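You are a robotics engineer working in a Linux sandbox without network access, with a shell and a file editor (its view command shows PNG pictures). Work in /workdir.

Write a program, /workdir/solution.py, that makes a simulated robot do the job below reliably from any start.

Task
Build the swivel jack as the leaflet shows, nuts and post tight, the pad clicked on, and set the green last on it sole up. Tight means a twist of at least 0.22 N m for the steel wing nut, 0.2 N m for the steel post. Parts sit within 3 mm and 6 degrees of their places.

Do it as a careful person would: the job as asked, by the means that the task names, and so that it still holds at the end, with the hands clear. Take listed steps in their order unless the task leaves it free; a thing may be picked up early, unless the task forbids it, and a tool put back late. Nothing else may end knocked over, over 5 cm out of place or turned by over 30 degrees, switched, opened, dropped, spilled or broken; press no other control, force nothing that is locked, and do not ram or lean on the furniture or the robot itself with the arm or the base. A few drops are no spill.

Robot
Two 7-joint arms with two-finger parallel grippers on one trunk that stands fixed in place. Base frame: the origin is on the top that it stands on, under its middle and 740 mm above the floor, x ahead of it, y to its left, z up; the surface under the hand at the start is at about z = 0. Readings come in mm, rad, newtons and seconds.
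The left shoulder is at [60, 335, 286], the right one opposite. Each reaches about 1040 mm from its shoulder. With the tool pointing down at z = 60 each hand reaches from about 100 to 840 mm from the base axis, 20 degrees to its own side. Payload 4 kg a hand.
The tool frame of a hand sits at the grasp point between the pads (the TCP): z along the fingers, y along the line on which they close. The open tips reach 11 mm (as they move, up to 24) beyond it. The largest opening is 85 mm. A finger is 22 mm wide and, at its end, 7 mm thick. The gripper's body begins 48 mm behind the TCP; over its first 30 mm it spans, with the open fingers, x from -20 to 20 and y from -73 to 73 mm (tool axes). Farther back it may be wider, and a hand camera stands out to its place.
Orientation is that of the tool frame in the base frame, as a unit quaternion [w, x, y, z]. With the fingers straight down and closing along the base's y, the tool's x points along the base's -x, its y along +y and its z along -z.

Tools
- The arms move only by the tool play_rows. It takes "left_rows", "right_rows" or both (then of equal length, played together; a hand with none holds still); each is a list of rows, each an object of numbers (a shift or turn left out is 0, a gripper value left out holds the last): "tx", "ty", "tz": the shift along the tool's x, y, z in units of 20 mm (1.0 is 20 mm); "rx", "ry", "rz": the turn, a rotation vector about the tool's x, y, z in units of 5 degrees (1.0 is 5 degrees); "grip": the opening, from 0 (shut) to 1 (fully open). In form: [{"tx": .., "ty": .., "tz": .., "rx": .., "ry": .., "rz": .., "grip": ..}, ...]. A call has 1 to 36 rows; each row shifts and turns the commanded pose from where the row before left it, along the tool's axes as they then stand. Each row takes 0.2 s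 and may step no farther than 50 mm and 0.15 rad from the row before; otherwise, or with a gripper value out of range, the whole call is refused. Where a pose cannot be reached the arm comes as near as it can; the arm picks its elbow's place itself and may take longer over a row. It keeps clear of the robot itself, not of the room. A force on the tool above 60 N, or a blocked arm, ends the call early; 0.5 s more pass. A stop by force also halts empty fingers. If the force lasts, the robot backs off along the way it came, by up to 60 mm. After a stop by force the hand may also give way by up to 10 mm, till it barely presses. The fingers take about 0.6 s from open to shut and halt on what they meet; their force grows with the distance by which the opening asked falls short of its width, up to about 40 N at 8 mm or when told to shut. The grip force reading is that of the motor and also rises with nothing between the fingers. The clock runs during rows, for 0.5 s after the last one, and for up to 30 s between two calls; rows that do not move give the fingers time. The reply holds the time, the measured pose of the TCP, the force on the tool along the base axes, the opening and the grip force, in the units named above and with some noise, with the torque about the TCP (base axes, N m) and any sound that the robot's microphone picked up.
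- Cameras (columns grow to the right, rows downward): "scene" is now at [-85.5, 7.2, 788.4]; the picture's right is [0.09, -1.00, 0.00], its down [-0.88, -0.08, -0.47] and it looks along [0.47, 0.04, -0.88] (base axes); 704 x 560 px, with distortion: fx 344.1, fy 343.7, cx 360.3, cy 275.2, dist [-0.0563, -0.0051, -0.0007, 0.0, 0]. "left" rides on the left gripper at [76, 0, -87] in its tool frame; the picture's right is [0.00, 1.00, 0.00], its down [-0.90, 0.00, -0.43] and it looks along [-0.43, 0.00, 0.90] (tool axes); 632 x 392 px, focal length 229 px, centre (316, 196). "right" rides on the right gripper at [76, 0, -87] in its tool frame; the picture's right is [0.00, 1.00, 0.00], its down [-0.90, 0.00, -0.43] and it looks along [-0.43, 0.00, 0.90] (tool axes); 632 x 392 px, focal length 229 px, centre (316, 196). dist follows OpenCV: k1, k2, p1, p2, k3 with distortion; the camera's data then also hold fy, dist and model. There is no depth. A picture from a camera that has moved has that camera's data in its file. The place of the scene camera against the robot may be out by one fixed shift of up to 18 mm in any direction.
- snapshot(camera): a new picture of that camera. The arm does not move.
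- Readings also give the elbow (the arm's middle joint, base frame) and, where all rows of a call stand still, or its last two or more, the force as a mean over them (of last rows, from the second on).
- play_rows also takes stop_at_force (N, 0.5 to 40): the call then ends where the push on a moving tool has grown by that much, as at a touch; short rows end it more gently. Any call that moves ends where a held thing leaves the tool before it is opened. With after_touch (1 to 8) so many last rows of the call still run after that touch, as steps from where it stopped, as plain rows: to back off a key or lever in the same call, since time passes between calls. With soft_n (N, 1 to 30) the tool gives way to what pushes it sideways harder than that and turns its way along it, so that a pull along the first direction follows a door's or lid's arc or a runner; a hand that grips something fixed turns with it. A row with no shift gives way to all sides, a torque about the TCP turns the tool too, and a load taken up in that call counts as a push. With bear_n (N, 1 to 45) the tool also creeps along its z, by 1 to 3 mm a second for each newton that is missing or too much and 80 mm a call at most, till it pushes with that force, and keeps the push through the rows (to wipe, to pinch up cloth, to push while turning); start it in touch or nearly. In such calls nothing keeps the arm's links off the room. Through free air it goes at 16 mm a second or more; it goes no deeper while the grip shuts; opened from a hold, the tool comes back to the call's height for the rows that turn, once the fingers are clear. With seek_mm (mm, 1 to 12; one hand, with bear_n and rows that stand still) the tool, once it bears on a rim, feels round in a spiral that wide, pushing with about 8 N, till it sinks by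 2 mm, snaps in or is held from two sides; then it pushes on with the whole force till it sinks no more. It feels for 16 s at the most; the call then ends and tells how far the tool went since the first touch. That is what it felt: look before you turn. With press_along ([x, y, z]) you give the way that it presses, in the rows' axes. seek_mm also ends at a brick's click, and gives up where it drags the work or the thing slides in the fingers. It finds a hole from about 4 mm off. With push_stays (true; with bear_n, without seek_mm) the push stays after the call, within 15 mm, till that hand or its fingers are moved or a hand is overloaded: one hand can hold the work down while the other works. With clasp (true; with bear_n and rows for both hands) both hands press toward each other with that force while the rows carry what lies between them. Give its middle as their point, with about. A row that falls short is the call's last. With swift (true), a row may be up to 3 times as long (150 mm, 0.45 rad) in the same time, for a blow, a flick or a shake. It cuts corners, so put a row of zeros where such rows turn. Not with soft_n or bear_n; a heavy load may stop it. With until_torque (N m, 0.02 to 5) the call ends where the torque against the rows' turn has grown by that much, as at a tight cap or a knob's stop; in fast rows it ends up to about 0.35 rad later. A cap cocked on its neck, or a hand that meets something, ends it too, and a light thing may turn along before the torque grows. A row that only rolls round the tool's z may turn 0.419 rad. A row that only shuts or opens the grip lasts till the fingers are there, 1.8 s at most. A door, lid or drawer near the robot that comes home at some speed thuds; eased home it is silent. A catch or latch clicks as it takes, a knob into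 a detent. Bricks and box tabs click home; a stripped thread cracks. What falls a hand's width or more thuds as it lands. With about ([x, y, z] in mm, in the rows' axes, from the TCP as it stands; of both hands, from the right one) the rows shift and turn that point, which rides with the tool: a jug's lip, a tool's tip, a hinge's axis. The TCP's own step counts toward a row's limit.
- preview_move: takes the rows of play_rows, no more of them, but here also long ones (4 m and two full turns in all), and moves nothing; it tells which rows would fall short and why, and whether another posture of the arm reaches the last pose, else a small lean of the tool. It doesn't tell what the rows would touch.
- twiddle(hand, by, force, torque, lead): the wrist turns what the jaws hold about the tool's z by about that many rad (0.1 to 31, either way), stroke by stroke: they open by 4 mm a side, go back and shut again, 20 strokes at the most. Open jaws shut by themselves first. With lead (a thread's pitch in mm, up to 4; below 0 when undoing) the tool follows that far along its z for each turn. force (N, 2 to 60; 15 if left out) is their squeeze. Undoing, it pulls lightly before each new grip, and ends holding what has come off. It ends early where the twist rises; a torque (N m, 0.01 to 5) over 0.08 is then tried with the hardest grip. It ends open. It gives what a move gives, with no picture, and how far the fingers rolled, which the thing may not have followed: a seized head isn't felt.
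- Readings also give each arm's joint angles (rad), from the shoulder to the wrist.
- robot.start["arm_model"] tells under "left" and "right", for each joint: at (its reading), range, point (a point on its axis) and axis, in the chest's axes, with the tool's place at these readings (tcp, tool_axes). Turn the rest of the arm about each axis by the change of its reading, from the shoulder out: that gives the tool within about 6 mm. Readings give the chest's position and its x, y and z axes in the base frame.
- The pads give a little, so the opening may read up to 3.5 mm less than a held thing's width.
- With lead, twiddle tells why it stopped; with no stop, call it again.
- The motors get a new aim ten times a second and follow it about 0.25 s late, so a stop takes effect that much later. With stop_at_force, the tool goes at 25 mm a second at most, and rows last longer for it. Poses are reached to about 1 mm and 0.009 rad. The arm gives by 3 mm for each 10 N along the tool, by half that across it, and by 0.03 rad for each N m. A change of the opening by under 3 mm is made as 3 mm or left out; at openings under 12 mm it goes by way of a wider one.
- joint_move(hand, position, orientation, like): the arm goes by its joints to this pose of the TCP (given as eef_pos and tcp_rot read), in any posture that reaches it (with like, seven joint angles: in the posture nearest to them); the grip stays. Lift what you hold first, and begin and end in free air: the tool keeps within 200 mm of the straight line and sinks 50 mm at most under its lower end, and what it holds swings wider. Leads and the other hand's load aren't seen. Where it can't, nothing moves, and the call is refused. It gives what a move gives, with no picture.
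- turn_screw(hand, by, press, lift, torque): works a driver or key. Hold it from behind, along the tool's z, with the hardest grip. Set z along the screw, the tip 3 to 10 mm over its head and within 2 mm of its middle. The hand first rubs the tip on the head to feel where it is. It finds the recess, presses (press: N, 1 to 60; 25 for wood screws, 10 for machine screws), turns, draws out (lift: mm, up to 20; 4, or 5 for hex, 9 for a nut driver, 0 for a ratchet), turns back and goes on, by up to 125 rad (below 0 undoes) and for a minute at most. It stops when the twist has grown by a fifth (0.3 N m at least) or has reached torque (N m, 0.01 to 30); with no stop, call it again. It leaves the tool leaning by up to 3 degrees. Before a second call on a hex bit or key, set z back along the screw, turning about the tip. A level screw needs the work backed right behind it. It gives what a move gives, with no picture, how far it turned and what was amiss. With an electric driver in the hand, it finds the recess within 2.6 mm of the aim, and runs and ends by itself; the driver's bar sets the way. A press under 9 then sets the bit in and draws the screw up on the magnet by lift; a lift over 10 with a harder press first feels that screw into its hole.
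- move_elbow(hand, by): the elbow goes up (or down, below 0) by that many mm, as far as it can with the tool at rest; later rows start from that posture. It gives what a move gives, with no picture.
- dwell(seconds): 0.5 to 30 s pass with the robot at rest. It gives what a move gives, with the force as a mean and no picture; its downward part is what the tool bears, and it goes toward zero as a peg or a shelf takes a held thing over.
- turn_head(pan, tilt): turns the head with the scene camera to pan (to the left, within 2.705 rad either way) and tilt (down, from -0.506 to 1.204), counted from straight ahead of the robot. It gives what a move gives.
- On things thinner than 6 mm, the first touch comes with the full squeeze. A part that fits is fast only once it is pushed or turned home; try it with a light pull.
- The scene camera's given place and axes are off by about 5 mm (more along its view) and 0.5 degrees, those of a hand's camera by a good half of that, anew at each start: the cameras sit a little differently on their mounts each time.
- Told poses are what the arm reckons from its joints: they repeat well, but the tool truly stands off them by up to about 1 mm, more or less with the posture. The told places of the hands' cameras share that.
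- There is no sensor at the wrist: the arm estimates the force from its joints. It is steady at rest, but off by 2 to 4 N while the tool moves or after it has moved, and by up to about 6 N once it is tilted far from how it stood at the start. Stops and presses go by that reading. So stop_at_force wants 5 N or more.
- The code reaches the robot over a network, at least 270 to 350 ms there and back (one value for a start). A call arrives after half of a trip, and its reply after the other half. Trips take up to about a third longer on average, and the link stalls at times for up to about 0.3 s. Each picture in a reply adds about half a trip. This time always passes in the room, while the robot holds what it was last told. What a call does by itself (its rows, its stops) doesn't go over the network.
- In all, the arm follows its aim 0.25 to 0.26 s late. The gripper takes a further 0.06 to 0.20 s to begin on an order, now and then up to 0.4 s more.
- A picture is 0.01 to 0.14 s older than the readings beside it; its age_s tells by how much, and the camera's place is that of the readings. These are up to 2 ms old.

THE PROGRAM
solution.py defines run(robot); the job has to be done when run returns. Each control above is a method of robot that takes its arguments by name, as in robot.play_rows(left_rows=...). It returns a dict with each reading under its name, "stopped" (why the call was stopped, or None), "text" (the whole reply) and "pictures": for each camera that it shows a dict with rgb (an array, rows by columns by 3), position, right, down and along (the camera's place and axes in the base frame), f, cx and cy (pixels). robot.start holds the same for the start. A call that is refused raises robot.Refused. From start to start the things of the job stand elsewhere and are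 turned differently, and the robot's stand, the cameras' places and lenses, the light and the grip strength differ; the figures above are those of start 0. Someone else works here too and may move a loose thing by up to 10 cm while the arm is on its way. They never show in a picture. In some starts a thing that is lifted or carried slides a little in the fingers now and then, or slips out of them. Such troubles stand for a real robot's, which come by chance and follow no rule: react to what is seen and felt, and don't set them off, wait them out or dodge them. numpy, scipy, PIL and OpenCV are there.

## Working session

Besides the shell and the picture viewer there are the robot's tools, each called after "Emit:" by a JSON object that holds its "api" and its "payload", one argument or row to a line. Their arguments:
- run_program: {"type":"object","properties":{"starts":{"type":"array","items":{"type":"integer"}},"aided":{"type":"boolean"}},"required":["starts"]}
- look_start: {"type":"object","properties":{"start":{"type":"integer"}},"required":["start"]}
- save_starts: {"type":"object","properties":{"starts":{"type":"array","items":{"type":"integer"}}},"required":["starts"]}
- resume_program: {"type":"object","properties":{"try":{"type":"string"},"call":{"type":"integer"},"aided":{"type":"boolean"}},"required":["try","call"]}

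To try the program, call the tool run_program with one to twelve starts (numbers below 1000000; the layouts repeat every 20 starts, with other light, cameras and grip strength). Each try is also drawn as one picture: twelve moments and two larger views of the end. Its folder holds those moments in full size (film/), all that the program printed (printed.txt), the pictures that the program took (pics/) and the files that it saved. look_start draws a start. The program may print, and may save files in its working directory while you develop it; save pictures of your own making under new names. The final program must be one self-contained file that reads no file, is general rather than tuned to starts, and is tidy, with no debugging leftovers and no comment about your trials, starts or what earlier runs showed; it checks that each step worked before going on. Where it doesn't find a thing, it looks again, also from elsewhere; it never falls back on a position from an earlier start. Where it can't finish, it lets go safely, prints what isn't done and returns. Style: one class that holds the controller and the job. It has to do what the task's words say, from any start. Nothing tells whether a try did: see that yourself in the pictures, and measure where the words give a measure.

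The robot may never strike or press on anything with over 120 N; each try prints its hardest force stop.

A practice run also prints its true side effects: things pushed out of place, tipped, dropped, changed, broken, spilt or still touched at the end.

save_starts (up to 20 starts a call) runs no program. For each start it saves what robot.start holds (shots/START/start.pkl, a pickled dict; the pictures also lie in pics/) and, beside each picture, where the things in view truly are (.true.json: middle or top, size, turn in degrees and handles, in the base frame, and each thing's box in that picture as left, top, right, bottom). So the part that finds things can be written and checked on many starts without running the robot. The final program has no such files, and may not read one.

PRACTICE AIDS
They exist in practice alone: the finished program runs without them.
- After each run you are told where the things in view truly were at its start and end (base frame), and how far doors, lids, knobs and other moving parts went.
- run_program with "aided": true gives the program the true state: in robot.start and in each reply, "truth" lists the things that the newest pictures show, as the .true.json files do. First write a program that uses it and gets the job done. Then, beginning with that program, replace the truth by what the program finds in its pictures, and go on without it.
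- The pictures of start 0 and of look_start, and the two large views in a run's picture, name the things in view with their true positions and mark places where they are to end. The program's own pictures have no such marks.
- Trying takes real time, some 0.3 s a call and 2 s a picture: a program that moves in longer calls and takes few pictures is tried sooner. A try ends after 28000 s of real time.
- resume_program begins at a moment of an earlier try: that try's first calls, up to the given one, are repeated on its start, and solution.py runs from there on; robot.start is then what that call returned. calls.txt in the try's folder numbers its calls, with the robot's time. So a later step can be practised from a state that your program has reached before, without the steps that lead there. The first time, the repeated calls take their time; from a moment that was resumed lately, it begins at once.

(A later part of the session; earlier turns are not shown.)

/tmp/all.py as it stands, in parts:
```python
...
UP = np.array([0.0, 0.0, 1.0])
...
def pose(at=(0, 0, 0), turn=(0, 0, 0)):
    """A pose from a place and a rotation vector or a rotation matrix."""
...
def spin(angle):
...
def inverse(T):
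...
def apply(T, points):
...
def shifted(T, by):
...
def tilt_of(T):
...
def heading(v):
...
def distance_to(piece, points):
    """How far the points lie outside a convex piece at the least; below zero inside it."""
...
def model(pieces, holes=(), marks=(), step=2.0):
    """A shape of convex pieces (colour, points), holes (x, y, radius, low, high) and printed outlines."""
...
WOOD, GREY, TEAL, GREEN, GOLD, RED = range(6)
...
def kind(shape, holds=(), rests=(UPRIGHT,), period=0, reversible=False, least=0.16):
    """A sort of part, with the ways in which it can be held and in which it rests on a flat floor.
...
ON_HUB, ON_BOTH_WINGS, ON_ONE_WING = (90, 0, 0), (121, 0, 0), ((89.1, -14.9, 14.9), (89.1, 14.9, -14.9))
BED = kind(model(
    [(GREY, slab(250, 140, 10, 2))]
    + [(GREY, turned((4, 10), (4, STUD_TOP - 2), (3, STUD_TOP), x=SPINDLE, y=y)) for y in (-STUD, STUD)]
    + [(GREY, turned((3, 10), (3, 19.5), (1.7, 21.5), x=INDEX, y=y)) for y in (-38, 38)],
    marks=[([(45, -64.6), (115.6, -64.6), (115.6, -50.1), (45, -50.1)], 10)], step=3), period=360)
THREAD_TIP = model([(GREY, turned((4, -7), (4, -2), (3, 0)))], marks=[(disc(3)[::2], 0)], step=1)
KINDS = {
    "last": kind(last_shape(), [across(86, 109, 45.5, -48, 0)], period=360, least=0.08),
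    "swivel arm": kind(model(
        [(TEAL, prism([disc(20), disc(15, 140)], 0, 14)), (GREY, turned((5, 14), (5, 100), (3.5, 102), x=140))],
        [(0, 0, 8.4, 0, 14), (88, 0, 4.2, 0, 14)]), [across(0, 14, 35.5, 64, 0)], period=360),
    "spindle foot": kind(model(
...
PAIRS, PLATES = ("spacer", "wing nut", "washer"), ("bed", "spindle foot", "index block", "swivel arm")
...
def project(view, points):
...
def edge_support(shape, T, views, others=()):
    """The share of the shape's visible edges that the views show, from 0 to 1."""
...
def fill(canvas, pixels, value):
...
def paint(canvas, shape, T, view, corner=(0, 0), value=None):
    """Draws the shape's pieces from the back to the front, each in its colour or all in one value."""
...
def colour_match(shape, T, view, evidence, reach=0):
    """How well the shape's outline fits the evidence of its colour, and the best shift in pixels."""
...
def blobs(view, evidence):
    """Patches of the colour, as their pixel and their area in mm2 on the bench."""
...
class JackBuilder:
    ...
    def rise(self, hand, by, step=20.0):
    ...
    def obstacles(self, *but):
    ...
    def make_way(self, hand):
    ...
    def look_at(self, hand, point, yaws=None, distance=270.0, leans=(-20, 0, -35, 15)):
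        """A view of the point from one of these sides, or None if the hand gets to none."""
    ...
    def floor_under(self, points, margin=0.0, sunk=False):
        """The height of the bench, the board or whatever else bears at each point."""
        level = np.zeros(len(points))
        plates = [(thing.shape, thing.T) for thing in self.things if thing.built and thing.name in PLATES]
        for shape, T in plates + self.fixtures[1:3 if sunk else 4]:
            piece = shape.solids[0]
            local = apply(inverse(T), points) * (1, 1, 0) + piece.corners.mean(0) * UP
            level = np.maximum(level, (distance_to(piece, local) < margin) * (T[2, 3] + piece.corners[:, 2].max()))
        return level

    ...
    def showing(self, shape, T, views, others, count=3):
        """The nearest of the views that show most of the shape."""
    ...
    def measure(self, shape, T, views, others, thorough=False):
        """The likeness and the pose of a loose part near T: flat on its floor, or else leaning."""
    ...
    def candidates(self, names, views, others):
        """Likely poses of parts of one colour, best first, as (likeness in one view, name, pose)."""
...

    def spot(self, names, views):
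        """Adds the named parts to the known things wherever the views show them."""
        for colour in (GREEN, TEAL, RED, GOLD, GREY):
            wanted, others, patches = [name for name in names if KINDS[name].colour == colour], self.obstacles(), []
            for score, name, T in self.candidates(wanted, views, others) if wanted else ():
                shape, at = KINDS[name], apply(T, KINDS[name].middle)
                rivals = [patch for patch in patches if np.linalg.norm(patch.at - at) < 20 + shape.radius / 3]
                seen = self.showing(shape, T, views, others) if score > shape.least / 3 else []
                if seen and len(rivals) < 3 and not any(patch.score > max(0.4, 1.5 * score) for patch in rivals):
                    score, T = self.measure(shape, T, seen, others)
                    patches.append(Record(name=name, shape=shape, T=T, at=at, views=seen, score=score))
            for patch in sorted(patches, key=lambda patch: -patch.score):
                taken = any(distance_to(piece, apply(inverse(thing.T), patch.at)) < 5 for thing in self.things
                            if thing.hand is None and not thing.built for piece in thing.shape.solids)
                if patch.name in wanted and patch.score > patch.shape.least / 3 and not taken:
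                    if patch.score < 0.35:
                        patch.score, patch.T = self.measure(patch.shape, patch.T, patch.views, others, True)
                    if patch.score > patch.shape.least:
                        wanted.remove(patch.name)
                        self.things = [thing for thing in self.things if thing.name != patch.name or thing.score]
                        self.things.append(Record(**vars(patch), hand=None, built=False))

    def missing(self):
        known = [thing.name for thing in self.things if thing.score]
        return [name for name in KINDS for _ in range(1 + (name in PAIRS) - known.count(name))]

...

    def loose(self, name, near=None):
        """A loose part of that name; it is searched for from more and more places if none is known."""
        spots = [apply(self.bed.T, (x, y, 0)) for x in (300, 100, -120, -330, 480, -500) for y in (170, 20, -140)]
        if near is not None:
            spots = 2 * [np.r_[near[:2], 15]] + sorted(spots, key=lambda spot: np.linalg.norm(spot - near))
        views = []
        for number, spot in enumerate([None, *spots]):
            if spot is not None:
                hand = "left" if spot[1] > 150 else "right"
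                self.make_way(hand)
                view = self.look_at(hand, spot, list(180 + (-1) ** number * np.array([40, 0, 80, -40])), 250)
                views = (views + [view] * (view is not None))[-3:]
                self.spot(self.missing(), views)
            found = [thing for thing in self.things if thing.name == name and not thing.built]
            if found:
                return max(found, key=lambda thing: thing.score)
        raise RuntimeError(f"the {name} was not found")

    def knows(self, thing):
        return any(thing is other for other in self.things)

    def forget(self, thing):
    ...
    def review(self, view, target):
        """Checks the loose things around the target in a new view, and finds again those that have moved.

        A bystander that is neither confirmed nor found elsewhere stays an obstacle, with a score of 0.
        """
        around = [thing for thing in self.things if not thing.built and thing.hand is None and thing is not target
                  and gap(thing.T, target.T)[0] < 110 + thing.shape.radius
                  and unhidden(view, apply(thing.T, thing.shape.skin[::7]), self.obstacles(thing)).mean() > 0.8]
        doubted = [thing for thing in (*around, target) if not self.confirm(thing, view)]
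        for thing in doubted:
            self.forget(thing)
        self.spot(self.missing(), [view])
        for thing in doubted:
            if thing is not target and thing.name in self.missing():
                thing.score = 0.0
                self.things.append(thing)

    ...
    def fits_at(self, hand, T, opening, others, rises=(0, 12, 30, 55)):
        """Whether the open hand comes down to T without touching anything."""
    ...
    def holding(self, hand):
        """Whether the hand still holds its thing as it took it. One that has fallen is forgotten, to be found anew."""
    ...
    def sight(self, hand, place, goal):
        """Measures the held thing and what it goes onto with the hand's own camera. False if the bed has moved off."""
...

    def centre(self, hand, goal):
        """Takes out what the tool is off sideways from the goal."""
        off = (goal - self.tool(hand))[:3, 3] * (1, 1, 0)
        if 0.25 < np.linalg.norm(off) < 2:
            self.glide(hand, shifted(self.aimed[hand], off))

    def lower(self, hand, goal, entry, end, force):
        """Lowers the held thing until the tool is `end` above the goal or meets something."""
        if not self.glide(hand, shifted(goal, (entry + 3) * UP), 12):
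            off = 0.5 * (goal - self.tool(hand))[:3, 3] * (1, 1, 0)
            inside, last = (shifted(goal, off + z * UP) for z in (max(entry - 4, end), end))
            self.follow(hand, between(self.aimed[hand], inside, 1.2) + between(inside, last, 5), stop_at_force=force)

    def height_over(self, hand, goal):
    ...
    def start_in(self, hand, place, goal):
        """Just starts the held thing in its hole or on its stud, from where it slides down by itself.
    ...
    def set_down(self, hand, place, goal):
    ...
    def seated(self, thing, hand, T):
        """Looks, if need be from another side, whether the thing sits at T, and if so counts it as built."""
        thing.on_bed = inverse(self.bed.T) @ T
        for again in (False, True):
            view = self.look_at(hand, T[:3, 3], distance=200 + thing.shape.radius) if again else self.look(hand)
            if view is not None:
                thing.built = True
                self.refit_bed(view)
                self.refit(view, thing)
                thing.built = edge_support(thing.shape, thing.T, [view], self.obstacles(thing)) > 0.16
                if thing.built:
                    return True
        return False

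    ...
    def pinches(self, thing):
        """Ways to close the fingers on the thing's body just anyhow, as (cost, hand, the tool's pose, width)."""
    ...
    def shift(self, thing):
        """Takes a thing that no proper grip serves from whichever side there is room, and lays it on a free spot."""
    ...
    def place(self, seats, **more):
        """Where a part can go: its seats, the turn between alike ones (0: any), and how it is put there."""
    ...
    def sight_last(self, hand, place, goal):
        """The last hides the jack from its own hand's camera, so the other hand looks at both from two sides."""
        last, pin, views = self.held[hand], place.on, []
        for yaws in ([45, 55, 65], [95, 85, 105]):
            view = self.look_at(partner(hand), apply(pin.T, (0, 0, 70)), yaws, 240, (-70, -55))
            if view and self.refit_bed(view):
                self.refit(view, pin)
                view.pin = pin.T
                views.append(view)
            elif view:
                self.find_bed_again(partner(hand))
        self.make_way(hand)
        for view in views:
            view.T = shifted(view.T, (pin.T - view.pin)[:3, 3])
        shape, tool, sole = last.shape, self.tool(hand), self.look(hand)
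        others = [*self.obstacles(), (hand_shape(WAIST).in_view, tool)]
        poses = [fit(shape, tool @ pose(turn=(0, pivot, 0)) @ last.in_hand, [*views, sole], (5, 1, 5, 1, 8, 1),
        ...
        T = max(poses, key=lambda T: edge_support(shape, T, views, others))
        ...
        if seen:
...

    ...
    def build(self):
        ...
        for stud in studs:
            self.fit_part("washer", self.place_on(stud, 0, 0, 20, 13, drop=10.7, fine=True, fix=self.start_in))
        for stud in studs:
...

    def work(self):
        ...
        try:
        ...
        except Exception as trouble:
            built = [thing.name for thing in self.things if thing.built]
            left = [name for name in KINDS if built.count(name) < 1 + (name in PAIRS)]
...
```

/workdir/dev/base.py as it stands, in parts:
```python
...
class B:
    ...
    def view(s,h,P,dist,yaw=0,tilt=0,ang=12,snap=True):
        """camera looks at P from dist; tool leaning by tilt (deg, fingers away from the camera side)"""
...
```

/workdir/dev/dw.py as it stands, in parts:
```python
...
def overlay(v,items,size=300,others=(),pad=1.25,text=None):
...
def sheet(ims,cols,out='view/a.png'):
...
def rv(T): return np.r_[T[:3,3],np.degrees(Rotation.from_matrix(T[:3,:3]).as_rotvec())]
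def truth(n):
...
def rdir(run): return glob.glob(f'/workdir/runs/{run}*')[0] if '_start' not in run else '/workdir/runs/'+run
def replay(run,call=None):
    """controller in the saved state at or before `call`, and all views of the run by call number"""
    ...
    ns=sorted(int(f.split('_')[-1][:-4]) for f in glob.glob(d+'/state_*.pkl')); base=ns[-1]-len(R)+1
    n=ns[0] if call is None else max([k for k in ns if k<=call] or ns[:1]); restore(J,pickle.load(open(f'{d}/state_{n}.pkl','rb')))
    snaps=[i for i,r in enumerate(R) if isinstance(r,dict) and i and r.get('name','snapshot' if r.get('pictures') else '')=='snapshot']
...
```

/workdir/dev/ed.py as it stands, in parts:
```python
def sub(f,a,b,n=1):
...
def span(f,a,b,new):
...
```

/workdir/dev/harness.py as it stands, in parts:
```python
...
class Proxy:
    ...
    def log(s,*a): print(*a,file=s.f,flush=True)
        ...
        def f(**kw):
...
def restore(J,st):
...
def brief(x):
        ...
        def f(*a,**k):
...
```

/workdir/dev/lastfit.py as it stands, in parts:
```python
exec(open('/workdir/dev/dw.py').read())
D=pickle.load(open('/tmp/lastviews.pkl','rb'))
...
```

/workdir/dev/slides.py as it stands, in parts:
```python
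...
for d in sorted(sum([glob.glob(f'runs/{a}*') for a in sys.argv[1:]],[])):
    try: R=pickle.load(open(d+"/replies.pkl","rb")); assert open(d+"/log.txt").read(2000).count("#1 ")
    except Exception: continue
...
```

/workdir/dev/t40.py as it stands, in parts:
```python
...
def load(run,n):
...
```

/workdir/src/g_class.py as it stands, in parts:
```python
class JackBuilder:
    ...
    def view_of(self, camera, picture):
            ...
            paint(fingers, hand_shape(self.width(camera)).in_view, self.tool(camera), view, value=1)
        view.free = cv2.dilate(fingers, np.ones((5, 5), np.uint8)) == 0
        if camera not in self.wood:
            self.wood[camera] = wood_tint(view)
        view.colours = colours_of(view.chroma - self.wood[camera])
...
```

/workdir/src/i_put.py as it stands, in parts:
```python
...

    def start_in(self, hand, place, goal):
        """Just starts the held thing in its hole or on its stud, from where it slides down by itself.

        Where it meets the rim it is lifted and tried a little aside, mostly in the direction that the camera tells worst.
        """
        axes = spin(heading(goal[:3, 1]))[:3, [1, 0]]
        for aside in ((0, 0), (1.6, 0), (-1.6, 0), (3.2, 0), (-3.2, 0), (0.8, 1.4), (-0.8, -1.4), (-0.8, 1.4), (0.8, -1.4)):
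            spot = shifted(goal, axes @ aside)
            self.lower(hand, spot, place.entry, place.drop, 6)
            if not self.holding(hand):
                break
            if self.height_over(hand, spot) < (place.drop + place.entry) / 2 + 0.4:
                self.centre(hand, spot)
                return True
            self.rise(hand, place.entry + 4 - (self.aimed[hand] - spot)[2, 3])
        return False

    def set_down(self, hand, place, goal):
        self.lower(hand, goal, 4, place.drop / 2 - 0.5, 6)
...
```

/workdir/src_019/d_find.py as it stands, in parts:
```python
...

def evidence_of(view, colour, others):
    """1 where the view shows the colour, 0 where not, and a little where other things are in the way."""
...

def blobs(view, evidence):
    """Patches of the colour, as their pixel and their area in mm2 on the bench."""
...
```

```bash
cd /workdir; timeout 570 python3 /tmp/t.py 017_start2{0,1,2,3,4,5,6,7,8} 019_start3{0,1,2,3,5,6,7,8,9} 2>&1 | tail -50
```

```text
index block 
  + 32,100 34,100 35,100 37,100 39,100 44,100 46,100 46,100 46,100 48,100 51,100 51,100 51,100 56,100 56,100 57,100 60,100 62,100 
  - 
spindle foot 
  + 25,47 26,80 27,58 29,48 29,75 30,81 32,68 34,61 34,76 34,89 36,86 37,93 38,54 38,71 38,64 40,74 44,58 45,59 
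  - 2,0 2,0 3,0 3,0 3,0 3,0 4,0 4,0 4,0 4,0 4,0 4,0 4,0 5,0 5,0 6,0 6,0 6,0
washer 
  + 39,97 42,88 43,88 50,85 50,81 51,100 51,90 51,89 54,100 54,99 54,82 54,100 54,79 57,99 59,55 59,99 59,99 59,97 60,100 61,87 62,96 63,100 64,94 65,99 65,93 67,94 67,98 68,94 68,98 68,100 69,99 70,99 71,92 71,93 71,98 72,96 
  - 7,37 7,81 9,79 10,93 10,99 11,67 11,69 12,28 12,49 13,17 13,55 14,48 14,20 14,65 14,83 15,75 15,36 15,78 15,71 16,73 16,43 18,39
wing nut 
  + 19,82 31,88 36,90 38,81 40,95 41,84 41,87 42,85 43,89 44,82 45,78 45,82 47,86 47,70 49,89 49,88 51,89 51,79 52,83 52,82 55,79 
  - 7,39 7,36 7,36 8,38 8,35 8,40 8,37 9,34 10,39 10,68 10,35 11,29 12,61 12,81 12,45 12,69 13,82 15,57 18,51
bearing ring 
  + 44,72 50,74 53,72 58,73 62,74 63,74 65,73 68,73 
  - 15,0 19,0 20,0 22,0 23,0 26,0 29,0 29,0
swivel arm 
  + 30,94 33,96 38,88 39,94 39,83 40,95 41,96 49,94 
  - 8,2 11,4 13,2 13,3
collar 
  + 31,91 34,93 43,87 44,92 45,91 49,92 49,90 61,93 
  - 8,8 9,7 10,1 11,6 13,9 15,12 16,29 18,9
index pin 
  + 22,88 32,87 40,94 44,96 44,96 46,94 51,96 57,95 
  - 0,0 2,0 3,0 4,0 6,0 7,0 13,0
post 
  + 20,98 25,93 31,97 43,99 44,100 47,99 50,99 55,99 
  - 14,97 17,93 20,94 21,98 22,97 23,100 25,99 30,100
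brass pin 
  + 29,41 31,42 33,44 44,37 46,49 51,47 52,50 57,51 
  - 5,0 6,0 6,0 9,0 10,0 13,0 19,0 20,0
sleeve 
  + 30,95 36,94 48,98 49,97 50,96 51,94 52,78 55,84 
  - 9,19
spacer 
  + 33,77 36,68 36,84 38,85 38,69 42,64 44,69 45,78 46,73 47,87 48,89 48,76 50,86 51,69 51,72 52,73 
  - 10,0 13,0 16,0 16,0 17,63 17,56 18,0 19,0 19,0 19,60 20,0 22,57 22,65 22,61 25,56 26,58
saddle 
  + 33,91 41,79 49,83 50,75 54,83 59,87 60,87 61,85 
  - 9,0 10,0 12,0 13,0 14,0 14,0 17,0 17,0
pad 
  + 44,86 46,86 54,88 56,89 59,89 62,85 65,89 65,88 
  - 15,0 20,0 20,0 21,0 22,0 22,0 23,0 24,0
```

```bash
cd /workdir; grep -H "left the tool" runs/01[3-9]*/log.txt runs/02*/log.txt | sed -E 's/ q\[[^]]*\]//; s/ M\[[^]]*\]//; s/runs\///; s/\/log.txt//' | cut -c1-220; grep -c thud runs/01[4-9]*/log.txt runs/02*/log.txt | grep -v ":0"
```

```text
013_start2:#162 t365 c0  right_rows=8 bear_n=3 until_torque=0.25 p[351.1, 182.7, 57.7] F[1.5, -1.7, 1.4] w0.0 g35.3 stopped in row 1 (right hand): the held thing left the tool; the commanded pose is now the measured one
013_start2:#567 t691 c0  right_rows=3 p[404.3, -119.2, 75.6] F[0.6, -1.3, 0.2] w0.0 g35.0 stopped in row 3 (right hand): the held thing left the tool; the commanded pose is now the measured one
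013_start8:#62 t114 c0  left_rows=3 p[14.2, -203.7, 64.7] F[0.3, 0.9, 0.4] w0.0 g23.4 stopped in row 3 (left hand): the held thing left the tool; the commanded pose is now the measured one
014_start6:#128 t224 c0  left_rows=6 stop_at_force=6 p[337.7, -267.8, 38.2] F[-0.5, 3.5, 4.6] w14.1 g2.8 stopped in row 6 (left hand): the held thing left the tool; the commanded pose is now the measured one
014_start6:#193 t343 c0  left_rows=18 p[254.8, 188.5, 153.2] F[1.1, 1.2, -0.5] w17.3 g2.6 stopped in row 17 (left hand): the held thing left the tool; the commanded pose is now the measured one
015_start0:#236 t469 c0  right_rows=8 until_torque=0.7 p[188.7, 136.9, 75.9] F[-1.2, -0.1, 0.4] w0.0 g32.3 stopped in row 8 (right hand): the held thing left the tool; the commanded pose is now the measured one
015_start5:#136 t231 c0  left_rows=17 p[315.1, -113.9, 72.8] F[-1.3, -0.2, -1.5] w0.0 g31.4 stopped in row 5 (left hand): the held thing left the tool; the commanded pose is now the measured one
015_start6:#58 t100 c0  left_rows=3 p[306.7, 307.9, 75.7] F[0.1, -0.4, 0.1] w26.2 g2.4 stopped in row 3 (left hand): the held thing left the tool; the commanded pose is now the measured one
015_start6:#176 t289 c0  right_rows=12 p[249.5, 181.1, 117.7] F[-0.1, 1.1, -0.9] w0.0 g16.8 stopped in row 11 (right hand): the held thing left the tool; the commanded pose is now the measured one
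017_start23:#341 t656 c0  right_rows=1 p[352.8, 183.3, 86.0] F[1.1, -1.1, -0.3] w12.5 g2.8 stopped in row 1 (right hand): the held thing left the tool; the commanded pose is now the measured one
017_start26:#679 t1310 c0  left_rows=36 p[491.9, 334.0, 298.2] F[-1.8, -0.7, -1.8] w23.9 g2.5 heard: thud stopped in row 12 (left hand): the held thing left the tool; the commanded pose is now the measured one
017_start27:#281 t544 c0  right_rows=8 until_torque=0.7 p[247.4, 182.2, 79.8] F[-2.0, -0.4, 1.9] w0.0 g37.8 stopped in row 3 (right hand): the held thing left the tool; the commanded pose is now the measured one
017_start27:#309 t586 c0  right_rows=1 p[248.3, 182.9, 80.4] F[-1.3, 1.2, 0.1] w0.0 g40.1 stopped in row 1 (right hand): the held thing left the tool; the commanded pose is now the measured one
019_start33:#366 t724 c0  left_rows=1 p[344.6, 327.8, 37.6] F[-1.1, 2.1, 1.4] w0.0 g39.6 stopped in row 1 (left hand): the held thing left the tool; the commanded pose is now the measured one
019_start34:#75 t131 c0  left_rows=3 p[253.0, 232.4, 105.8] F[0.2, -1.3, 0.4] w0.0 g37.3 stopped in row 1 (left hand): the held thing left the tool; the commanded pose is now the measured one
019_start36:#49 t96 c0  left_rows=11 p[253.8, 247.1, 134.6] F[-1.1, 1.1, 0.3] w0.0 g27.5 stopped in row 4 (left hand): the held thing left the tool; the commanded pose is now the measured one
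019_start36:#203 t339 c0  right_rows=10 p[375.5, 211.6, 70.6] F[0.3, 1.4, 0.0] w0.0 g17.3 stopped in row 10 (right hand): the held thing left the tool; the commanded pose is now the measured one
019_start36:#292 t521 c0  right_rows=15 p[383.9, -92.8, 146.8] F[1.4, 1.3, 0.7] w0.0 g17.4 stopped in row 6 (right hand): the held thing left the tool; the commanded pose is now the measured one
019_start39:#378 t728 c0  left_rows=1 p[232.4, -22.9, 37.8] F[0.1, 0.6, 4.8] w0.0 g37.5 stopped in row 1 (left hand): the held thing left the tool; the commanded pose is now the measured one
020_start33:#185 t493 c0  right_rows=1 p[378.2, -92.1, 39.2] F[1.6, -2.3, -1.3] w0.0 g38.5 stopped in row 1 (right hand): the held thing left the tool; the commanded pose is now the measured one
runs/017_start24/log.txt:1
runs/017_start26/log.txt:1
runs/021_start36/log.txt:1
```

```bash
cd /workdir; cat > /tmp/t.py <<'EOF'
exec(open('/workdir/dev/dw.py').read())
def odd(view,built,others):
    face=np.zeros(view.free.shape,np.uint8); out=np.zeros(view.free.shape,bool)
    grey=view.tones.mean(2)
    pieces=[(apply(T,p.corners),k==0 and flat) for shape,T,flat in built for k,p in enumerate(shape.solids)]
    for n,(pts,flat) in enumerate(sorted(pieces,key=lambda p:p[0][:,2].max())):
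        fill(face,project(view,pts)[0],0)
        if flat: fill(face,project(view,pts[pts[:,2]>pts[:,2].max()-1])[0],n+1)
    face*=view.free
    valid=np.zeros_like(out)
    for n in np.unique(face)[1:]:
        m=cv2.erode((face==n).astype(np.uint8),np.ones((3,3),np.uint8)).astype(np.float32)
        w=m.copy()
        for _ in range(3):
            smooth=cv2.GaussianBlur(grey*w,(0,0),18)/(cv2.GaussianBlur(w,(0,0),18)+1e-6)
            w=m*(np.abs(grey-smooth)<0.05)+0.02*m
        out|=(m>0)&(np.abs(grey-smooth)>0.05); valid|=m>0
    return out,valid
ims=[]
for run,call,ks in (('019_start34',128,(98,121,133,136)),('015_start5',271,(271,274,277,322))):
    J,V=replay(run,call)
    for k in ks:
        v=V[k]; J.reading=v.reading
        b=[(t.shape,t.T,t.name in PLATES) for t in J.things if t.built and not(run[2]=='9' and t.name=='washer')]
        o,valid=odd(v,b,())
        im=v.rgb[:,:,::-1].copy(); im[~valid]//=2; im[o]=(255,0,255); 
        c=project(v,J.bed.T[:3,3])[0]; x=int(np.clip(c[0]-200,0,232)); y=int(np.clip(c[1]-150,0,92)); ims.append(im[y:y+300,x:x+400])
sheet(ims,4)
EOF
python3 /tmp/t.py
```

```text
(no output)
```

View /workdir/view/a.png

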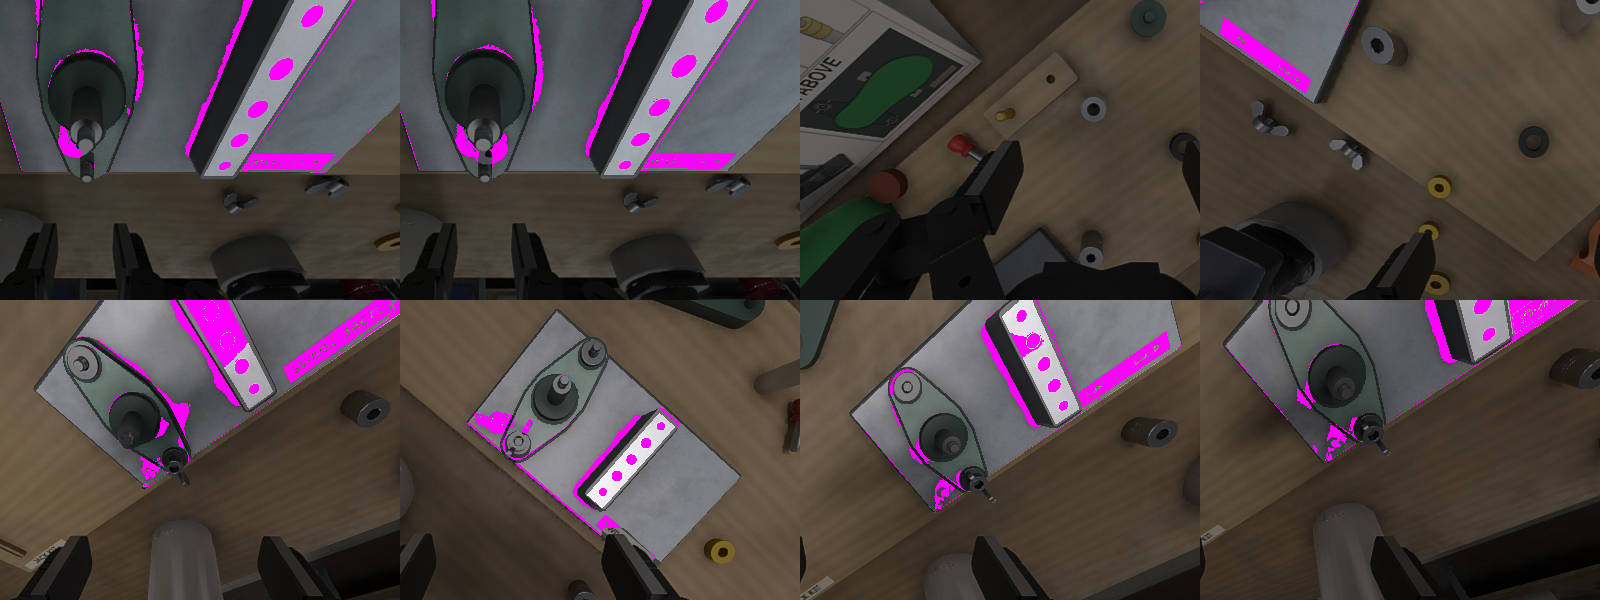

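```bash
cd /workdir; cp -r src src_021; cat > /tmp/e.py <<'EOF'
exec(open('/workdir/dev/ed.py').read())
span(D,'def evidence_of(','def blobs(','''def mark_plates(view, built):
    """Notes where the view shows the tops of the built plates, and where those look smooth and thus bare."""
    faces, grey = np.zeros_like(view.colours), view.tones.mean(2)
    pieces = [(apply(thing.T, piece.corners), k == 0 and thing.name in PLATES)
              for thing in built for k, piece in enumerate(thing.shape.solids)]
    for number, (points, bears) in enumerate(sorted(pieces, key=lambda piece: piece[0][:, 2].max())):
        pixels, depth = project(view, points)
        if depth.min() > 30:
            fill(faces, pixels, 0)
            fill(faces, pixels[points[:, 2] > points[:, 2].max() - 1], bears * (number + 1))
    for number in np.unique(faces * view.free)[1:]:
        face = smooth = cv2.erode((view.free & (faces == number)).astype(np.uint8), np.ones((3, 3), np.uint8)) > 0
        for _ in range(3):
            trust = (smooth + 0.02 * face).astype(np.float32)
            shading = cv2.blur(grey * trust, (61, 61)) / (cv2.blur(trust, (61, 61)) + 1e-6)
            smooth = face & (np.abs(grey - shading) < 0.05)
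        view.plates, view.bare = view.plates | face, view.bare | smooth


def evidence_of(view, colour, others):
    """1 where the view shows the colour, 0 where not, and a little where other things are in the way."""
    covered = (~view.free).astype(np.uint8)
    for shape, T in others:
        if shape.solids[0].colour != WOOD:
            paint(covered, shape, T, view, value=1)
    covered = (cv2.dilate(covered, np.ones((3, 3), np.uint8)) > 0) & ~view.plates
    return np.where(covered, 0.3, (view.colours == colour) & ~view.bare).astype(np.float32)


''')
sub(G,'''        view.free = cv2.dilate(fingers, np.ones((5, 5), np.uint8)) == 0
''','''        view.free = cv2.dilate(fingers, np.ones((5, 5), np.uint8)) == 0
        view.plates = view.bare = np.zeros_like(view.free)
''')
span(I,'    def start_in(','    def set_down(','''    def start_in(self, hand, place, goal):
        """Starts the held thing in its hole or on its stud, from where it slides down by itself.

        Where it meets the rim it is lifted and tried a little aside, mostly along the camera's line of sight.
        """
        axes, sunk = spin(heading(goal[:3, 1]))[:3, [1, 0]], place.entry - 5.5
        for aside in [(x, 0) for x in (0, 1.6, -1.6, 3.2, -3.2)] + [*product((0.8, -0.8), (1.4, -1.4)), (0, 0)]:
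            spot = shifted(goal, axes @ aside)
            self.lower(hand, spot, place.entry, place.drop, 6)
            if not self.holding(hand):
                break
            if self.height_over(hand, spot) < sunk:
                return True
            sunk = max(sunk, self.height_over(hand, spot) - 2.5)
            self.rise(hand, place.entry + 6 - (self.aimed[hand] - spot)[2, 3])
        return False

''')
EOF
cat dev/ed.py; grep -n "self.centre" src/*.py
```

```text
def sub(f,a,b,n=1):
    f='/workdir/'+f; s=open(f).read(); assert s.count(a)>=1,(f,a); assert n!=1 or s.count(a)==1,(f,a,s.count(a)); open(f,'w').write(s.replace(a,b))
def span(f,a,b,new):
    f='/workdir/'+f; s=open(f).read(); i=s.index(a); j=s.index(b,i) if b else len(s); open(f,'w').write(s[:i]+new+s[j:])
A,K,C,D,E,G,H,I,B=('src/'+n+'.py' for n in 'a_geo b_kit c_vis d_find e_arm g_class h_job i_put k_build'.split())
src/i_put.py:193:                self.centre(hand, spot)
```

```bash
cd /workdir; cat >> /tmp/e.py <<'EOF'
span(I,'    def centre(','    def lower(','')
sub(B,'drop=10.7','drop=5')
sub(I,'''                thing.built = edge_support(thing.shape, thing.T, [view], self.obstacles(thing)) > 0.16
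''','''                support = edge_support(shape, thing.T, [view], self.obstacles(thing))
                thing.built = support > (0.24 if thing.name == "washer" else 0.12) and (
                    shape.colour == GREY or colour_match(shape, thing.T, view, evidence_of(view, shape.colour, ()))[0] > 0.1)
''')
sub(I,'''        thing.on_bed = inverse(self.bed.T) @ T
        for again in (False, True):
            view = self.look_at(hand, T[:3, 3], distance=200 + thing.shape.radius)''','''        shape, thing.on_bed = thing.shape, inverse(self.bed.T) @ T
        for again in (False, True):
            view = self.look_at(hand, T[:3, 3], distance=200 + shape.radius)''')
sub(H,'''                views = (views + [view] * (view is not None))[-3:]
                self.spot(self.missing(), views)
''','''                if view:
                    mark_plates(view, self.built())
                    views = [*views[-2:], view]
                    self.spot(self.missing(), views)
''')
sub(H,'''        around = [thing for thing in self.things if not thing.built''','''        mark_plates(view, self.built())
        around = [thing for thing in self.things if not thing.built''')
sub(G,'''    def missing(self):''','''    def built(self):
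        return [thing for thing in self.things if thing.built]

    def missing(self):''')
sub(B,'built = [thing.name for thing in self.things if thing.built]','built = [thing.name for thing in self.built()]')
sub(G,'plates = [(thing.shape, thing.T) for thing in self.things if thing.built and thing.name in PLATES]','plates = [(thing.shape, thing.T) for thing in self.built() if thing.name in PLATES]')
EOF
python3 /tmp/e.py; cat > /tmp/t.py <<'EOF'
exec(open('/workdir/dev/dw.py').read())
ims=[]
for run,call,kss,name in (('019_start34',128,((98,),(98,101),(101,104,107),(121,124),(124,127,128)),'washer'),('015_start5',271,((271,),(274,),(271,274),(271,274,277),(322,)),'wing nut')):
    for ks in kss:
        J,V=replay(run,call) if ks is kss[0] else (J,V); restore(J,pickle.load(open(rdir(run)+f'/state_{max(int(f.split("_")[-1][:-4]) for f in glob.glob(rdir(run)+"/state_*") if int(f.split("_")[-1][:-4])<=call)}.pkl','rb')))
        J.things=[t for t in J.things if not(t.name==name and (name=='washer' or not t.built))]
        vs=[V[k] for k in ks]; t0=time.time()
        for v in vs: mark_plates(v,J.built())
        t1=time.time(); n=len(J.things); J.spot([name]*2,vs); print(run,ks,f'{t1-t0:.2f} {time.time()-t1:.1f}',[brief(t) for t in J.things[n:]])
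        for t in J.things[n:]: ims.append(overlay(vs[-1],[(t.shape,t.T)],200,pad=2.5))
    print([ (x['name'],x['centre'],x['tilt']) for x in V[ks[-1]].reading.get('truth',[]) if name in x['name']])
sheet(ims,6)
EOF
python3 /tmp/t.py
```

```text
019_start34 (98,) 0.01 0.0 ['<washer [221.  240.4  34.    0.    0.   -4.7] s0.29>']
019_start34 (98, 101) 0.03 0.1 ['<washer [220.9 240.5  34.   -0.   -0.   -9.3] s0.44>']
019_start34 (101, 104, 107) 0.04 0.1 ['<washer [223.6 535.1  20.2   0.   -0.   -3.4] s0.67>', '<washer [220.9 240.6  34.   -0.   -0.   -2.1] s0.59>']
019_start34 (121, 124) 0.03 0.2 ['<washer [220.8 240.4  34.   -0.    0.   -7.5] s0.32>']
019_start34 (124, 127, 128) 0.04 0.1 ['<washer [220.9 240.4  34.   -0.    0.   -1. ] s0.39>']
[('steel washer', [216.0, 229.0, 39.0], 162), ('steel washer', [221.0, 240.0, 36.0], 180)]
015_start5 (271,) 0.01 2.5 []
015_start5 (274,) 0.01 1.8 []
015_start5 (271, 274) 0.03 4.2 []
015_start5 (271, 274, 277) 0.04 5.0 []
015_start5 (322,) 0.01 1.3 []
[('steel wing nut', [198.0, 233.0, 55.0], 0), ('steel wing nut', [201.0, 263.0, 37.0], 23)]
```

```bash
cd /workdir; cat > /tmp/t.py <<'EOF'
exec(open('/workdir/dev/dw.py').read())
ims=[]
run,call,name='015_start5',271,'wing nut'
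J,V=replay(run,call); print([brief(t) for t in J.things if t.built], J.bed.T[:3,3])
J.things=[t for t in J.things if not(t.name==name and not t.built)]
vs=[V[k] for k in (271,274,277,322)]
for v in vs: mark_plates(v,J.built())
o=J.obstacles(); shape=KINDS[name]
for v in vs:
    ev=evidence_of(v,GREY,o); c=project(v,np.array([201,263,37.]))[0].astype(int)
    ims.append(cv2.resize(np.dstack([ev*255]*3).astype('u1')[c[1]-30:c[1]+30,c[0]-30:c[0]+30],(240,240),interpolation=0))
    ims.append(cv2.resize(v.rgb[c[1]-30:c[1]+30,c[0]-30:c[0]+30,::-1],(240,240),interpolation=cv2.INTER_CUBIC))
for s,n,T in J.candidates([name],vs,o):
    if np.linalg.norm(T[:2,3]-(201,263))<30:
        seen=J.showing(shape,T,vs,o); r=J.measure(shape,T,seen,o,True); print(round(s,2),rv(T),len(seen),round(r[0],2),rv(r[1]),tilt_of(r[1])); ims.append(overlay(vs[1],[(shape,r[1])],240,pad=1.6))
sheet(ims,6)
EOF
python3 /tmp/t.py
```

```text
['<bed [250.3 162.7  13.9   0.   -0.  -90. ] s1.00>', '<spindle foot [250.1 233.   23.9  -0.   -0.   89.8] s0.28>', '<washer [197.2 232.6  33.9   0.   -0.  -15. ] s0.47>', '<washer [303.2 232.6  33.9  -0.   -0.   -0.3] s0.43>', '<index block [249.8 144.7  23.9   0.    0.   89.8] s0.43>'] [250.3 162.7  13.9]
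0.19 [197.3 257.4  41.9  48.4 133.3  75.4] 3 0.11 [196.9 259.4  39.2  58.3 137.7  66.5] 129.50827292444697
0.17 [191.5 260.7  45.3  70.8 115.3  65.2] 3 0.09 [190.  262.5  34.   52.7  91.4  72.8] 95.53006328887409
0.17 [200.2 266.4  46.1 119.7 -20.  -11.3] 3 0.08 [200.8 268.4  31.9  70.4 -29.5   8.2] 76.22349053216064
0.14 [202.9 265.9  46.1 114.4 -44.8 -25.3] 3 0.09 [202.3 268.9  33.8  67.6 -42.1   6.4] 79.60128816124335
0.1 [199.  256.   46.1 100.4  77.4  43.8] 3 0.09 [206.3 257.9  50.2 112.6 104.2 -35. ] 145.89229029647814
0.08 [213.9 261.8  46.1 120.5 -13.   -7.4] 3 0.06 [212.6 261.7  46.1 120.9  -5.2  -2.9] 120.9996531995332
0.08 [200.5 259.7  46.1 118.9  25.5  14.4] 3 0.06 [200.6 259.8  46.1 118.   30.2  17.1] 120.99902301275115
0.07 [215.  262.8  46.1 114.3 -45.2 -25.6] 3 0.07 [214.8 260.8  46.1 111.7 -53.  -30. ] 121.0003055750474
```

View /workdir/view/a.png

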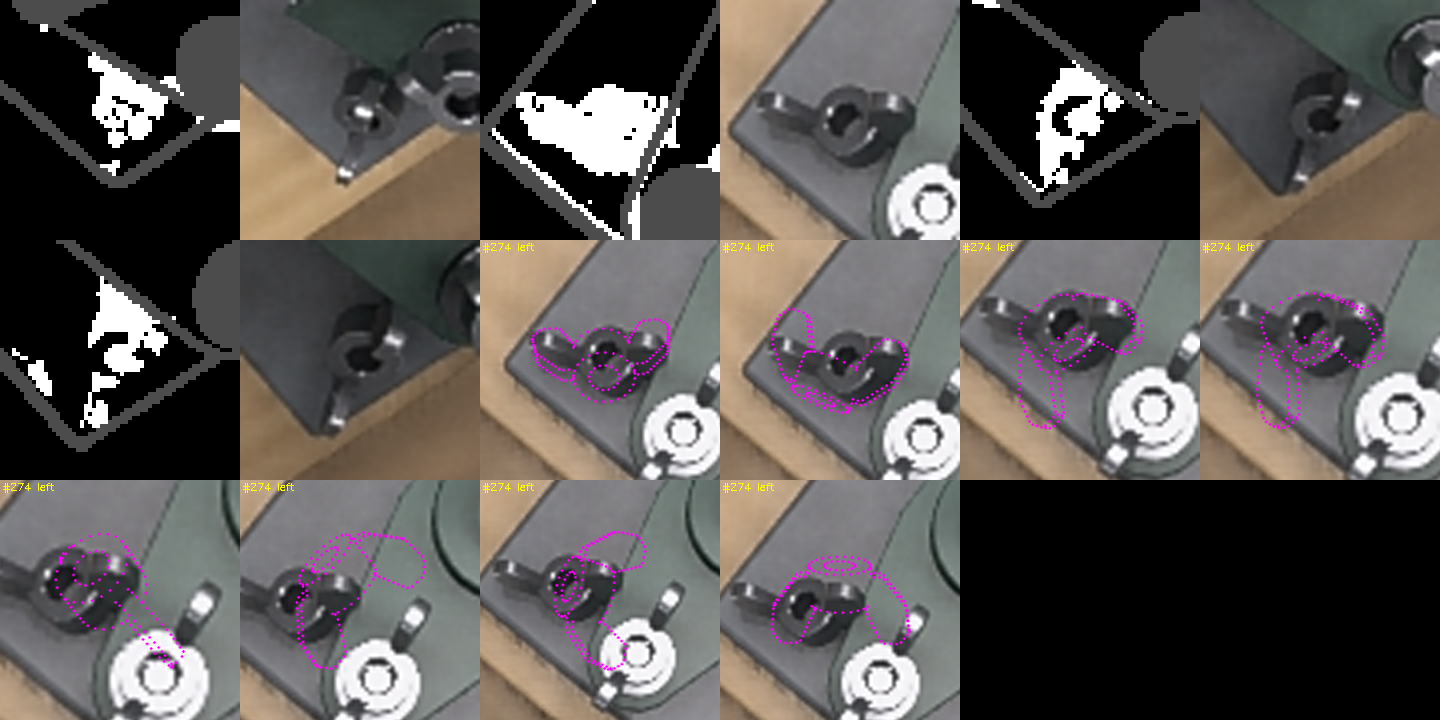

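```bash
cd /workdir; cat > /tmp/t.py <<'EOF'
exec(open('/workdir/dev/dw.py').read())
import re
ims=[]
for run in sys.argv[1:]:
    d=rdir(run); steps=[(m[1],int(m[2])) for l in open(d+'/log.txt') for m in [re.match(r'===== fit_part (.*) done at call (\d+)',l)] if m]
    J,V=replay(run,steps[-1][1])
    for name,n in steps[::2]:
        restore(J,pickle.load(open(f'{d}/state_{n}.pkl','rb'))); v=V[max(k for k in V if k<=n)]
        mark_plates(v,J.built()); k=len(J.things)
        J.spot(['washer','wing nut','collar','post','sleeve','spacer','brass pin','saddle','index pin','pad'],[v])
        for t in J.things[k:]:
            p=apply(inverse(J.bed.T),t.T[:3,3])
            print(run,n,name,brief(t),'ON BED' if abs(p[0])<130 and abs(p[1])<75 else ''); ims.append(overlay(v,[(t.shape,t.T)],160,pad=2.5,text=f'{t.name} {t.score:.2f}'))
if ims: sheet(ims,8)
EOF
timeout 570 python3 /tmp/t.py 017_start2{0,1,2,4,5,6} 019_start3{2,5} 2>&1 | tail -50
```

```text
017_start20 587 spacer <sleeve [189.9 -38.5  35.1 -69.3  69.3  69.3] s0.20> ON BED
017_start21 50 index block <sleeve [218.7 194.8  61.    0.1  90.   -0.1] s0.29> ON BED
017_start21 590 spacer <wing nut [ 199.3  145.7   36.2   66.4 -119.2  -67.5] s0.21> ON BED
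017_start21 639 pad <washer [191.6 156.4  24.   -0.   -0.   -0.8] s0.21> ON BED
017_start21 639 pad <post [280.5 181.2  68.1  70.3  68.6 -70.3] s0.19> ON BED
017_start21 639 pad <sleeve [278.  190.7  61.1 -67.9  70.2  67.9] s0.18> ON BED
017_start22 535 spacer <washer [242.4   8.2  24.1   0.   -0.   -0.3] s0.17> ON BED
017_start24 78 index block <sleeve [216.9 145.1  61.3   0.1  90.   -0.1] s0.33> ON BED
017_start24 394 collar <sleeve [213.3  72.   35.1 -72.1  67.5  72.1] s0.17> ON BED
017_start25 371 bearing ring <sleeve [216.6 147.8  60.7  -0.   90.    0. ] s0.22> ON BED
017_start25 405 collar <sleeve [203.1  63.9  34.8 -69.7  69.   69.7] s0.16> ON BED
017_start25 638 pad <post [ 229.6  144.4   62.7  127.1    0.3 -127.1] s0.20> ON BED
017_start26 230 wing nut <washer [193.9  17.3   0.   -0.   -0.    0.5] s0.18> 
017_start26 620 spacer <post [ 559.7 -135.3   12.8   25.1   87.4  -25.1] s0.20> 
017_start26 620 spacer <washer [243.4  58.4  24.   -0.   -0.   -2.3] s0.17> ON BED
017_start26 669 pad <post [333.6 135.   67.3  70.2  68.7 -70.2] s0.23> ON BED
017_start26 669 pad <sleeve [ 607.7 -169.1   11.1 -108.6   32.   108.6] s0.17> 
019_start32 48 index block <spacer [ 125.1 -191.3    0.     0.    -0.     1.3] s0.17> 
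019_start35 683 spacer <sleeve [331.3 106.6  70.7 -68.4  69.8  68.4] s0.23> ON BED
019_start35 683 spacer <post [331.5  54.3  36.8 -70.2  68.7  70.2] s0.17> ON BED
019_start35 732 pad <sleeve [330.6 106.6  69.6 -68.1  70.   68.1] s0.27> ON BED
019_start35 732 pad <post [328.5  54.3  36.9 -69.2  69.3  69.2] s0.22> ON BED
```

View /workdir/view/a.png

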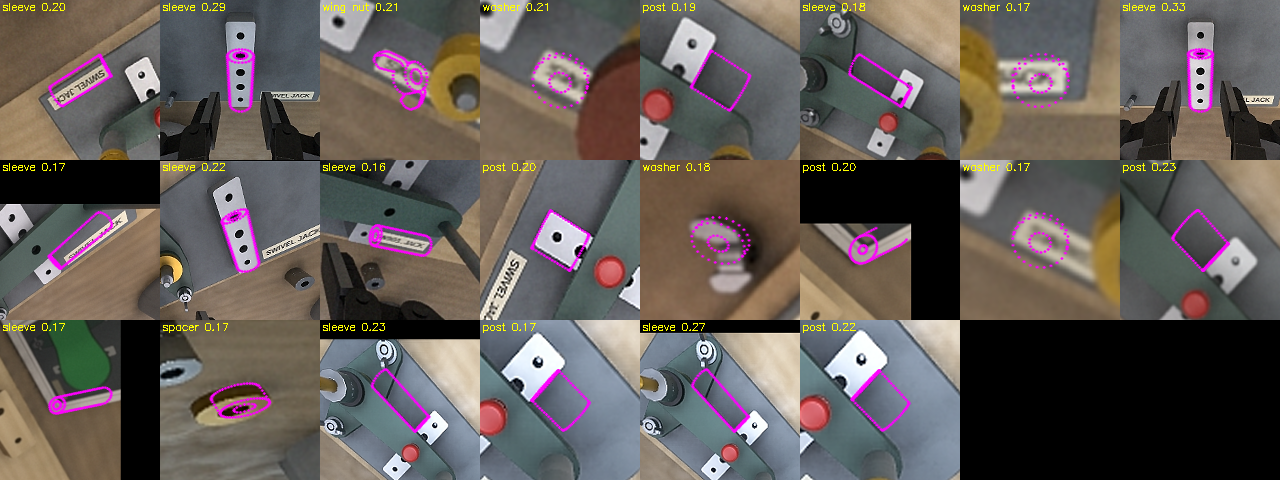

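```bash
cd /workdir; cat > /tmp/e.py <<'EOF'
exec(open('/workdir/dev/ed.py').read())
sub(K,'''BED = kind(model(''','''LABEL = np.array([(45, -64.6, 10), (115.6, -64.6, 10), (115.6, -50.1, 10), (45, -50.1, 10)])
BED = kind(model(''')
sub(K,'marks=[([(45, -64.6), (115.6, -64.6), (115.6, -50.1), (45, -50.1)], 10)], step=3)','marks=[(LABEL[:, :2], 10)], step=3)')
span(D,'def mark_plates(','    for number in np.unique','''def mark_plates(view, built):
    """Notes where the view shows the tops of the built plates, and where those look smooth and thus bare."""
    faces, grey = np.zeros_like(view.colours), view.tones.mean(2)
    pieces = [(apply(thing.T, piece.corners), k == 0 and thing.name in PLATES and thing.name != "index block")
              for thing in built for k, piece in enumerate(thing.shape.solids)]
    pieces.append((apply(built[0].T, LABEL + 0.1 * UP), False))
    for number, (points, wide) in enumerate(sorted(pieces, key=lambda piece: piece[0][:, 2].max())):
        pixels, depth = project(view, points)
        if depth.min() > 30:
            fill(faces, pixels, 0)
            fill(faces, pixels[points[:, 2] > points[:, 2].max() - 1], wide * (number + 1))
''')
span(G,'    def spot(','    def built(','''    def spot(self, names, views, strictness=1.0):
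        """Adds the named parts to the known things wherever the views show them. On the bed, shadows may deceive."""
        for colour in (GREEN, TEAL, RED, GOLD, GREY):
            wanted, others, patches = [name for name in names if KINDS[name].colour == colour], self.obstacles(), []
            for score, name, T in self.candidates(wanted, views, others) if wanted else ():
                shape, at = KINDS[name], apply(T, KINDS[name].middle)
                rivals = [patch for patch in patches if np.linalg.norm(patch.at - at) < 20 + shape.radius / 3]
                seen = self.showing(shape, T, views, others) if score > shape.least / 3 else []
                if seen and len(rivals) < 3 and not any(patch.score > max(0.4, 1.5 * score) for patch in rivals):
                    score, T = self.measure(shape, T, seen, others)
                    patches.append(Record(name=name, shape=shape, T=T, at=at, views=seen, score=score))
            for patch in sorted(patches, key=lambda patch: -patch.score):
                taken = any(distance_to(piece, apply(inverse(thing.T), patch.at)) < 5 for thing in self.things
                            if thing.hand is None and not thing.built for piece in thing.shape.solids)
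                if patch.name in wanted and patch.score > patch.shape.least / 3 and not taken:
                    if patch.score < 0.35:
                        patch.score, patch.T = self.measure(patch.shape, patch.T, patch.views, others, True)
                    on_bed = (np.abs(apply(inverse(self.bed.T), patch.at)[:2]) < (125, 70)).all()
                    if patch.score > strictness * (patch.shape.least + 0.1 * (on_bed and colour == GREY)):
                        wanted.remove(patch.name)
                        self.things = [thing for thing in self.things if thing.name != patch.name or thing.score]
                        self.things.append(Record(**vars(patch), hand=None, built=False))

''')
span(H,'    def loose(','    def knows(','''    def known(self, name):
        found = [thing for thing in self.things if thing.name == name and not thing.built]
        return max(found, key=lambda thing: thing.score, default=None)

    def search(self, name, near):
        """Looks from more and more places, first where it was last, until such a part is known. Returns the views."""
        spots = [apply(self.bed.T, (x, y, 0)) for x in (300, 100, -120, -330, 480, -500) for y in (170, 20, -140)]
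        if near is not None:
            spots = 3 * [np.r_[near[:2], 15]] + sorted(spots, key=lambda spot: np.linalg.norm(spot - near))
        views = []
        for number, spot in enumerate(spots):
            if self.known(name):
                break
            hand = "left" if spot[1] > 150 else "right"
            self.make_way(hand)
            view = self.look_at(hand, spot, list(180 + np.roll([45, -45, 0], -number)) + [85, -85], 250)
            if view:
                mark_plates(view, self.built())
                views.append(view)
                self.spot(self.missing(), views[-3:])
        return views

    def loose(self, name, near=None):
        """A loose part of that name. If none is seen clearly, whatever is most like it is laid on the open board."""
        for _ in range(3):
            views = self.search(name, near)
            if self.known(name):
                return self.known(name)
            self.spot([name], views[:4] if near is not None else views, 0.3)
            doubtful = self.known(name)
            if doubtful is None or near is None:
                break
            self.shift(doubtful)
            self.forget(doubtful)
            near = doubtful.T[:3, 3]
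        raise RuntimeError(f"the {name} was not found")

''')
sub(H,'''            self.spot([name], views[:4] if near is not None else views, 0.3)
            doubtful = self.known(name)
            if doubtful is None or near is None:
                break
''','''            self.spot([name] * (near is not None), views[:4], 0.3)
            doubtful = self.known(name)
            if doubtful is None:
                break
''')
EOF
python3 /tmp/e.py; timeout 570 python3 /tmp/t.py 017_start2{0,1,2,4,5,6} 019_start3{2,5} 2>&1 | tail -50
cat > /tmp/t2.py <<'EOF'
exec(open('/workdir/dev/dw.py').read())
run,call,name='015_start5',271,'wing nut'
J,V=replay(run,call); J.things=[t for t in J.things if not(t.name==name and not t.built)]
vs=[V[k] for k in (271,274,277,322)]
J.things.append(Record(name=name,shape=KINDS[name],T=pose((198,233,44.5),(0,0,0)),hand=None,built=True,score=1))
for v in vs: mark_plates(v,J.built())
J.spot([name],vs,0.3); t=J.known(name); print(brief(t))
for c,h,at,w in sorted(J.pinches(t),key=lambda w:w[0])[:400]:
    if J.fits_at(h,at,w+10,J.obstacles()): print(round(c,1),h,rv(at),round(w)); break
for run in ('019_start31','019_start34','019_start35','019_start38','021_start36'):
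    J,V=replay(run,0); vs=[v for k,v in V.items() if k<=[int(l.split()[-3]) for l in open(rdir(run)+'/log.txt') if l.startswith('===== survey')][0]]
    J.things=[t for t in J.things if t.name!='last']; J.spot(['last'],vs); print(run,brief(J.known('last')),[t['centre'] for t in truth(int(run[-2:])) if 'green' in t['name']])
EOF
python3 /tmp/t2.py
```

```text
017_start26 230 wing nut <washer [193.9  17.3   0.   -0.   -0.    0.5] s0.18> 
017_start26 620 spacer <post [ 559.7 -135.3   12.8   25.1   87.4  -25.1] s0.20> 
017_start26 669 pad <sleeve [ 607.7 -169.1   11.1 -108.6   32.   108.6] s0.17> 
019_start32 48 index block <spacer [ 125.1 -191.3    0.     0.    -0.     1.3] s0.17> 
019_start35 732 pad <post [332.2 106.7  68.2 -68.6  69.7  68.6] s0.27> ON BED
<wing nut [195.9 259.4  36.1  52.2 130.6  73.9] s0.12>
6.7 right [204.5 264.   49.5 109.6 142.8  -0. ] 30
019_start31 <last [474.8 529.7  12.1   0.   -0.    1.8] s0.36> [[475.0, 531.0, 66.0]]
019_start34 <last [417.9 402.8  12.2   0.1  -0.   84.8] s0.38> [[417.0, 403.0, 66.0]]
019_start35 <last [460.3 496.8  11.9   0.    0.   80.2] s0.38> [[460.0, 497.0, 66.0]]
019_start38 <last [457.7 377.5  12.    0.   -0.  -89.7] s0.30> [[459.0, 377.0, 66.0]]
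021_start36 <last [478.5 382.5  11.9   0.    0.   65.9] s0.45> [[478.0, 383.0, 66.0]]
```

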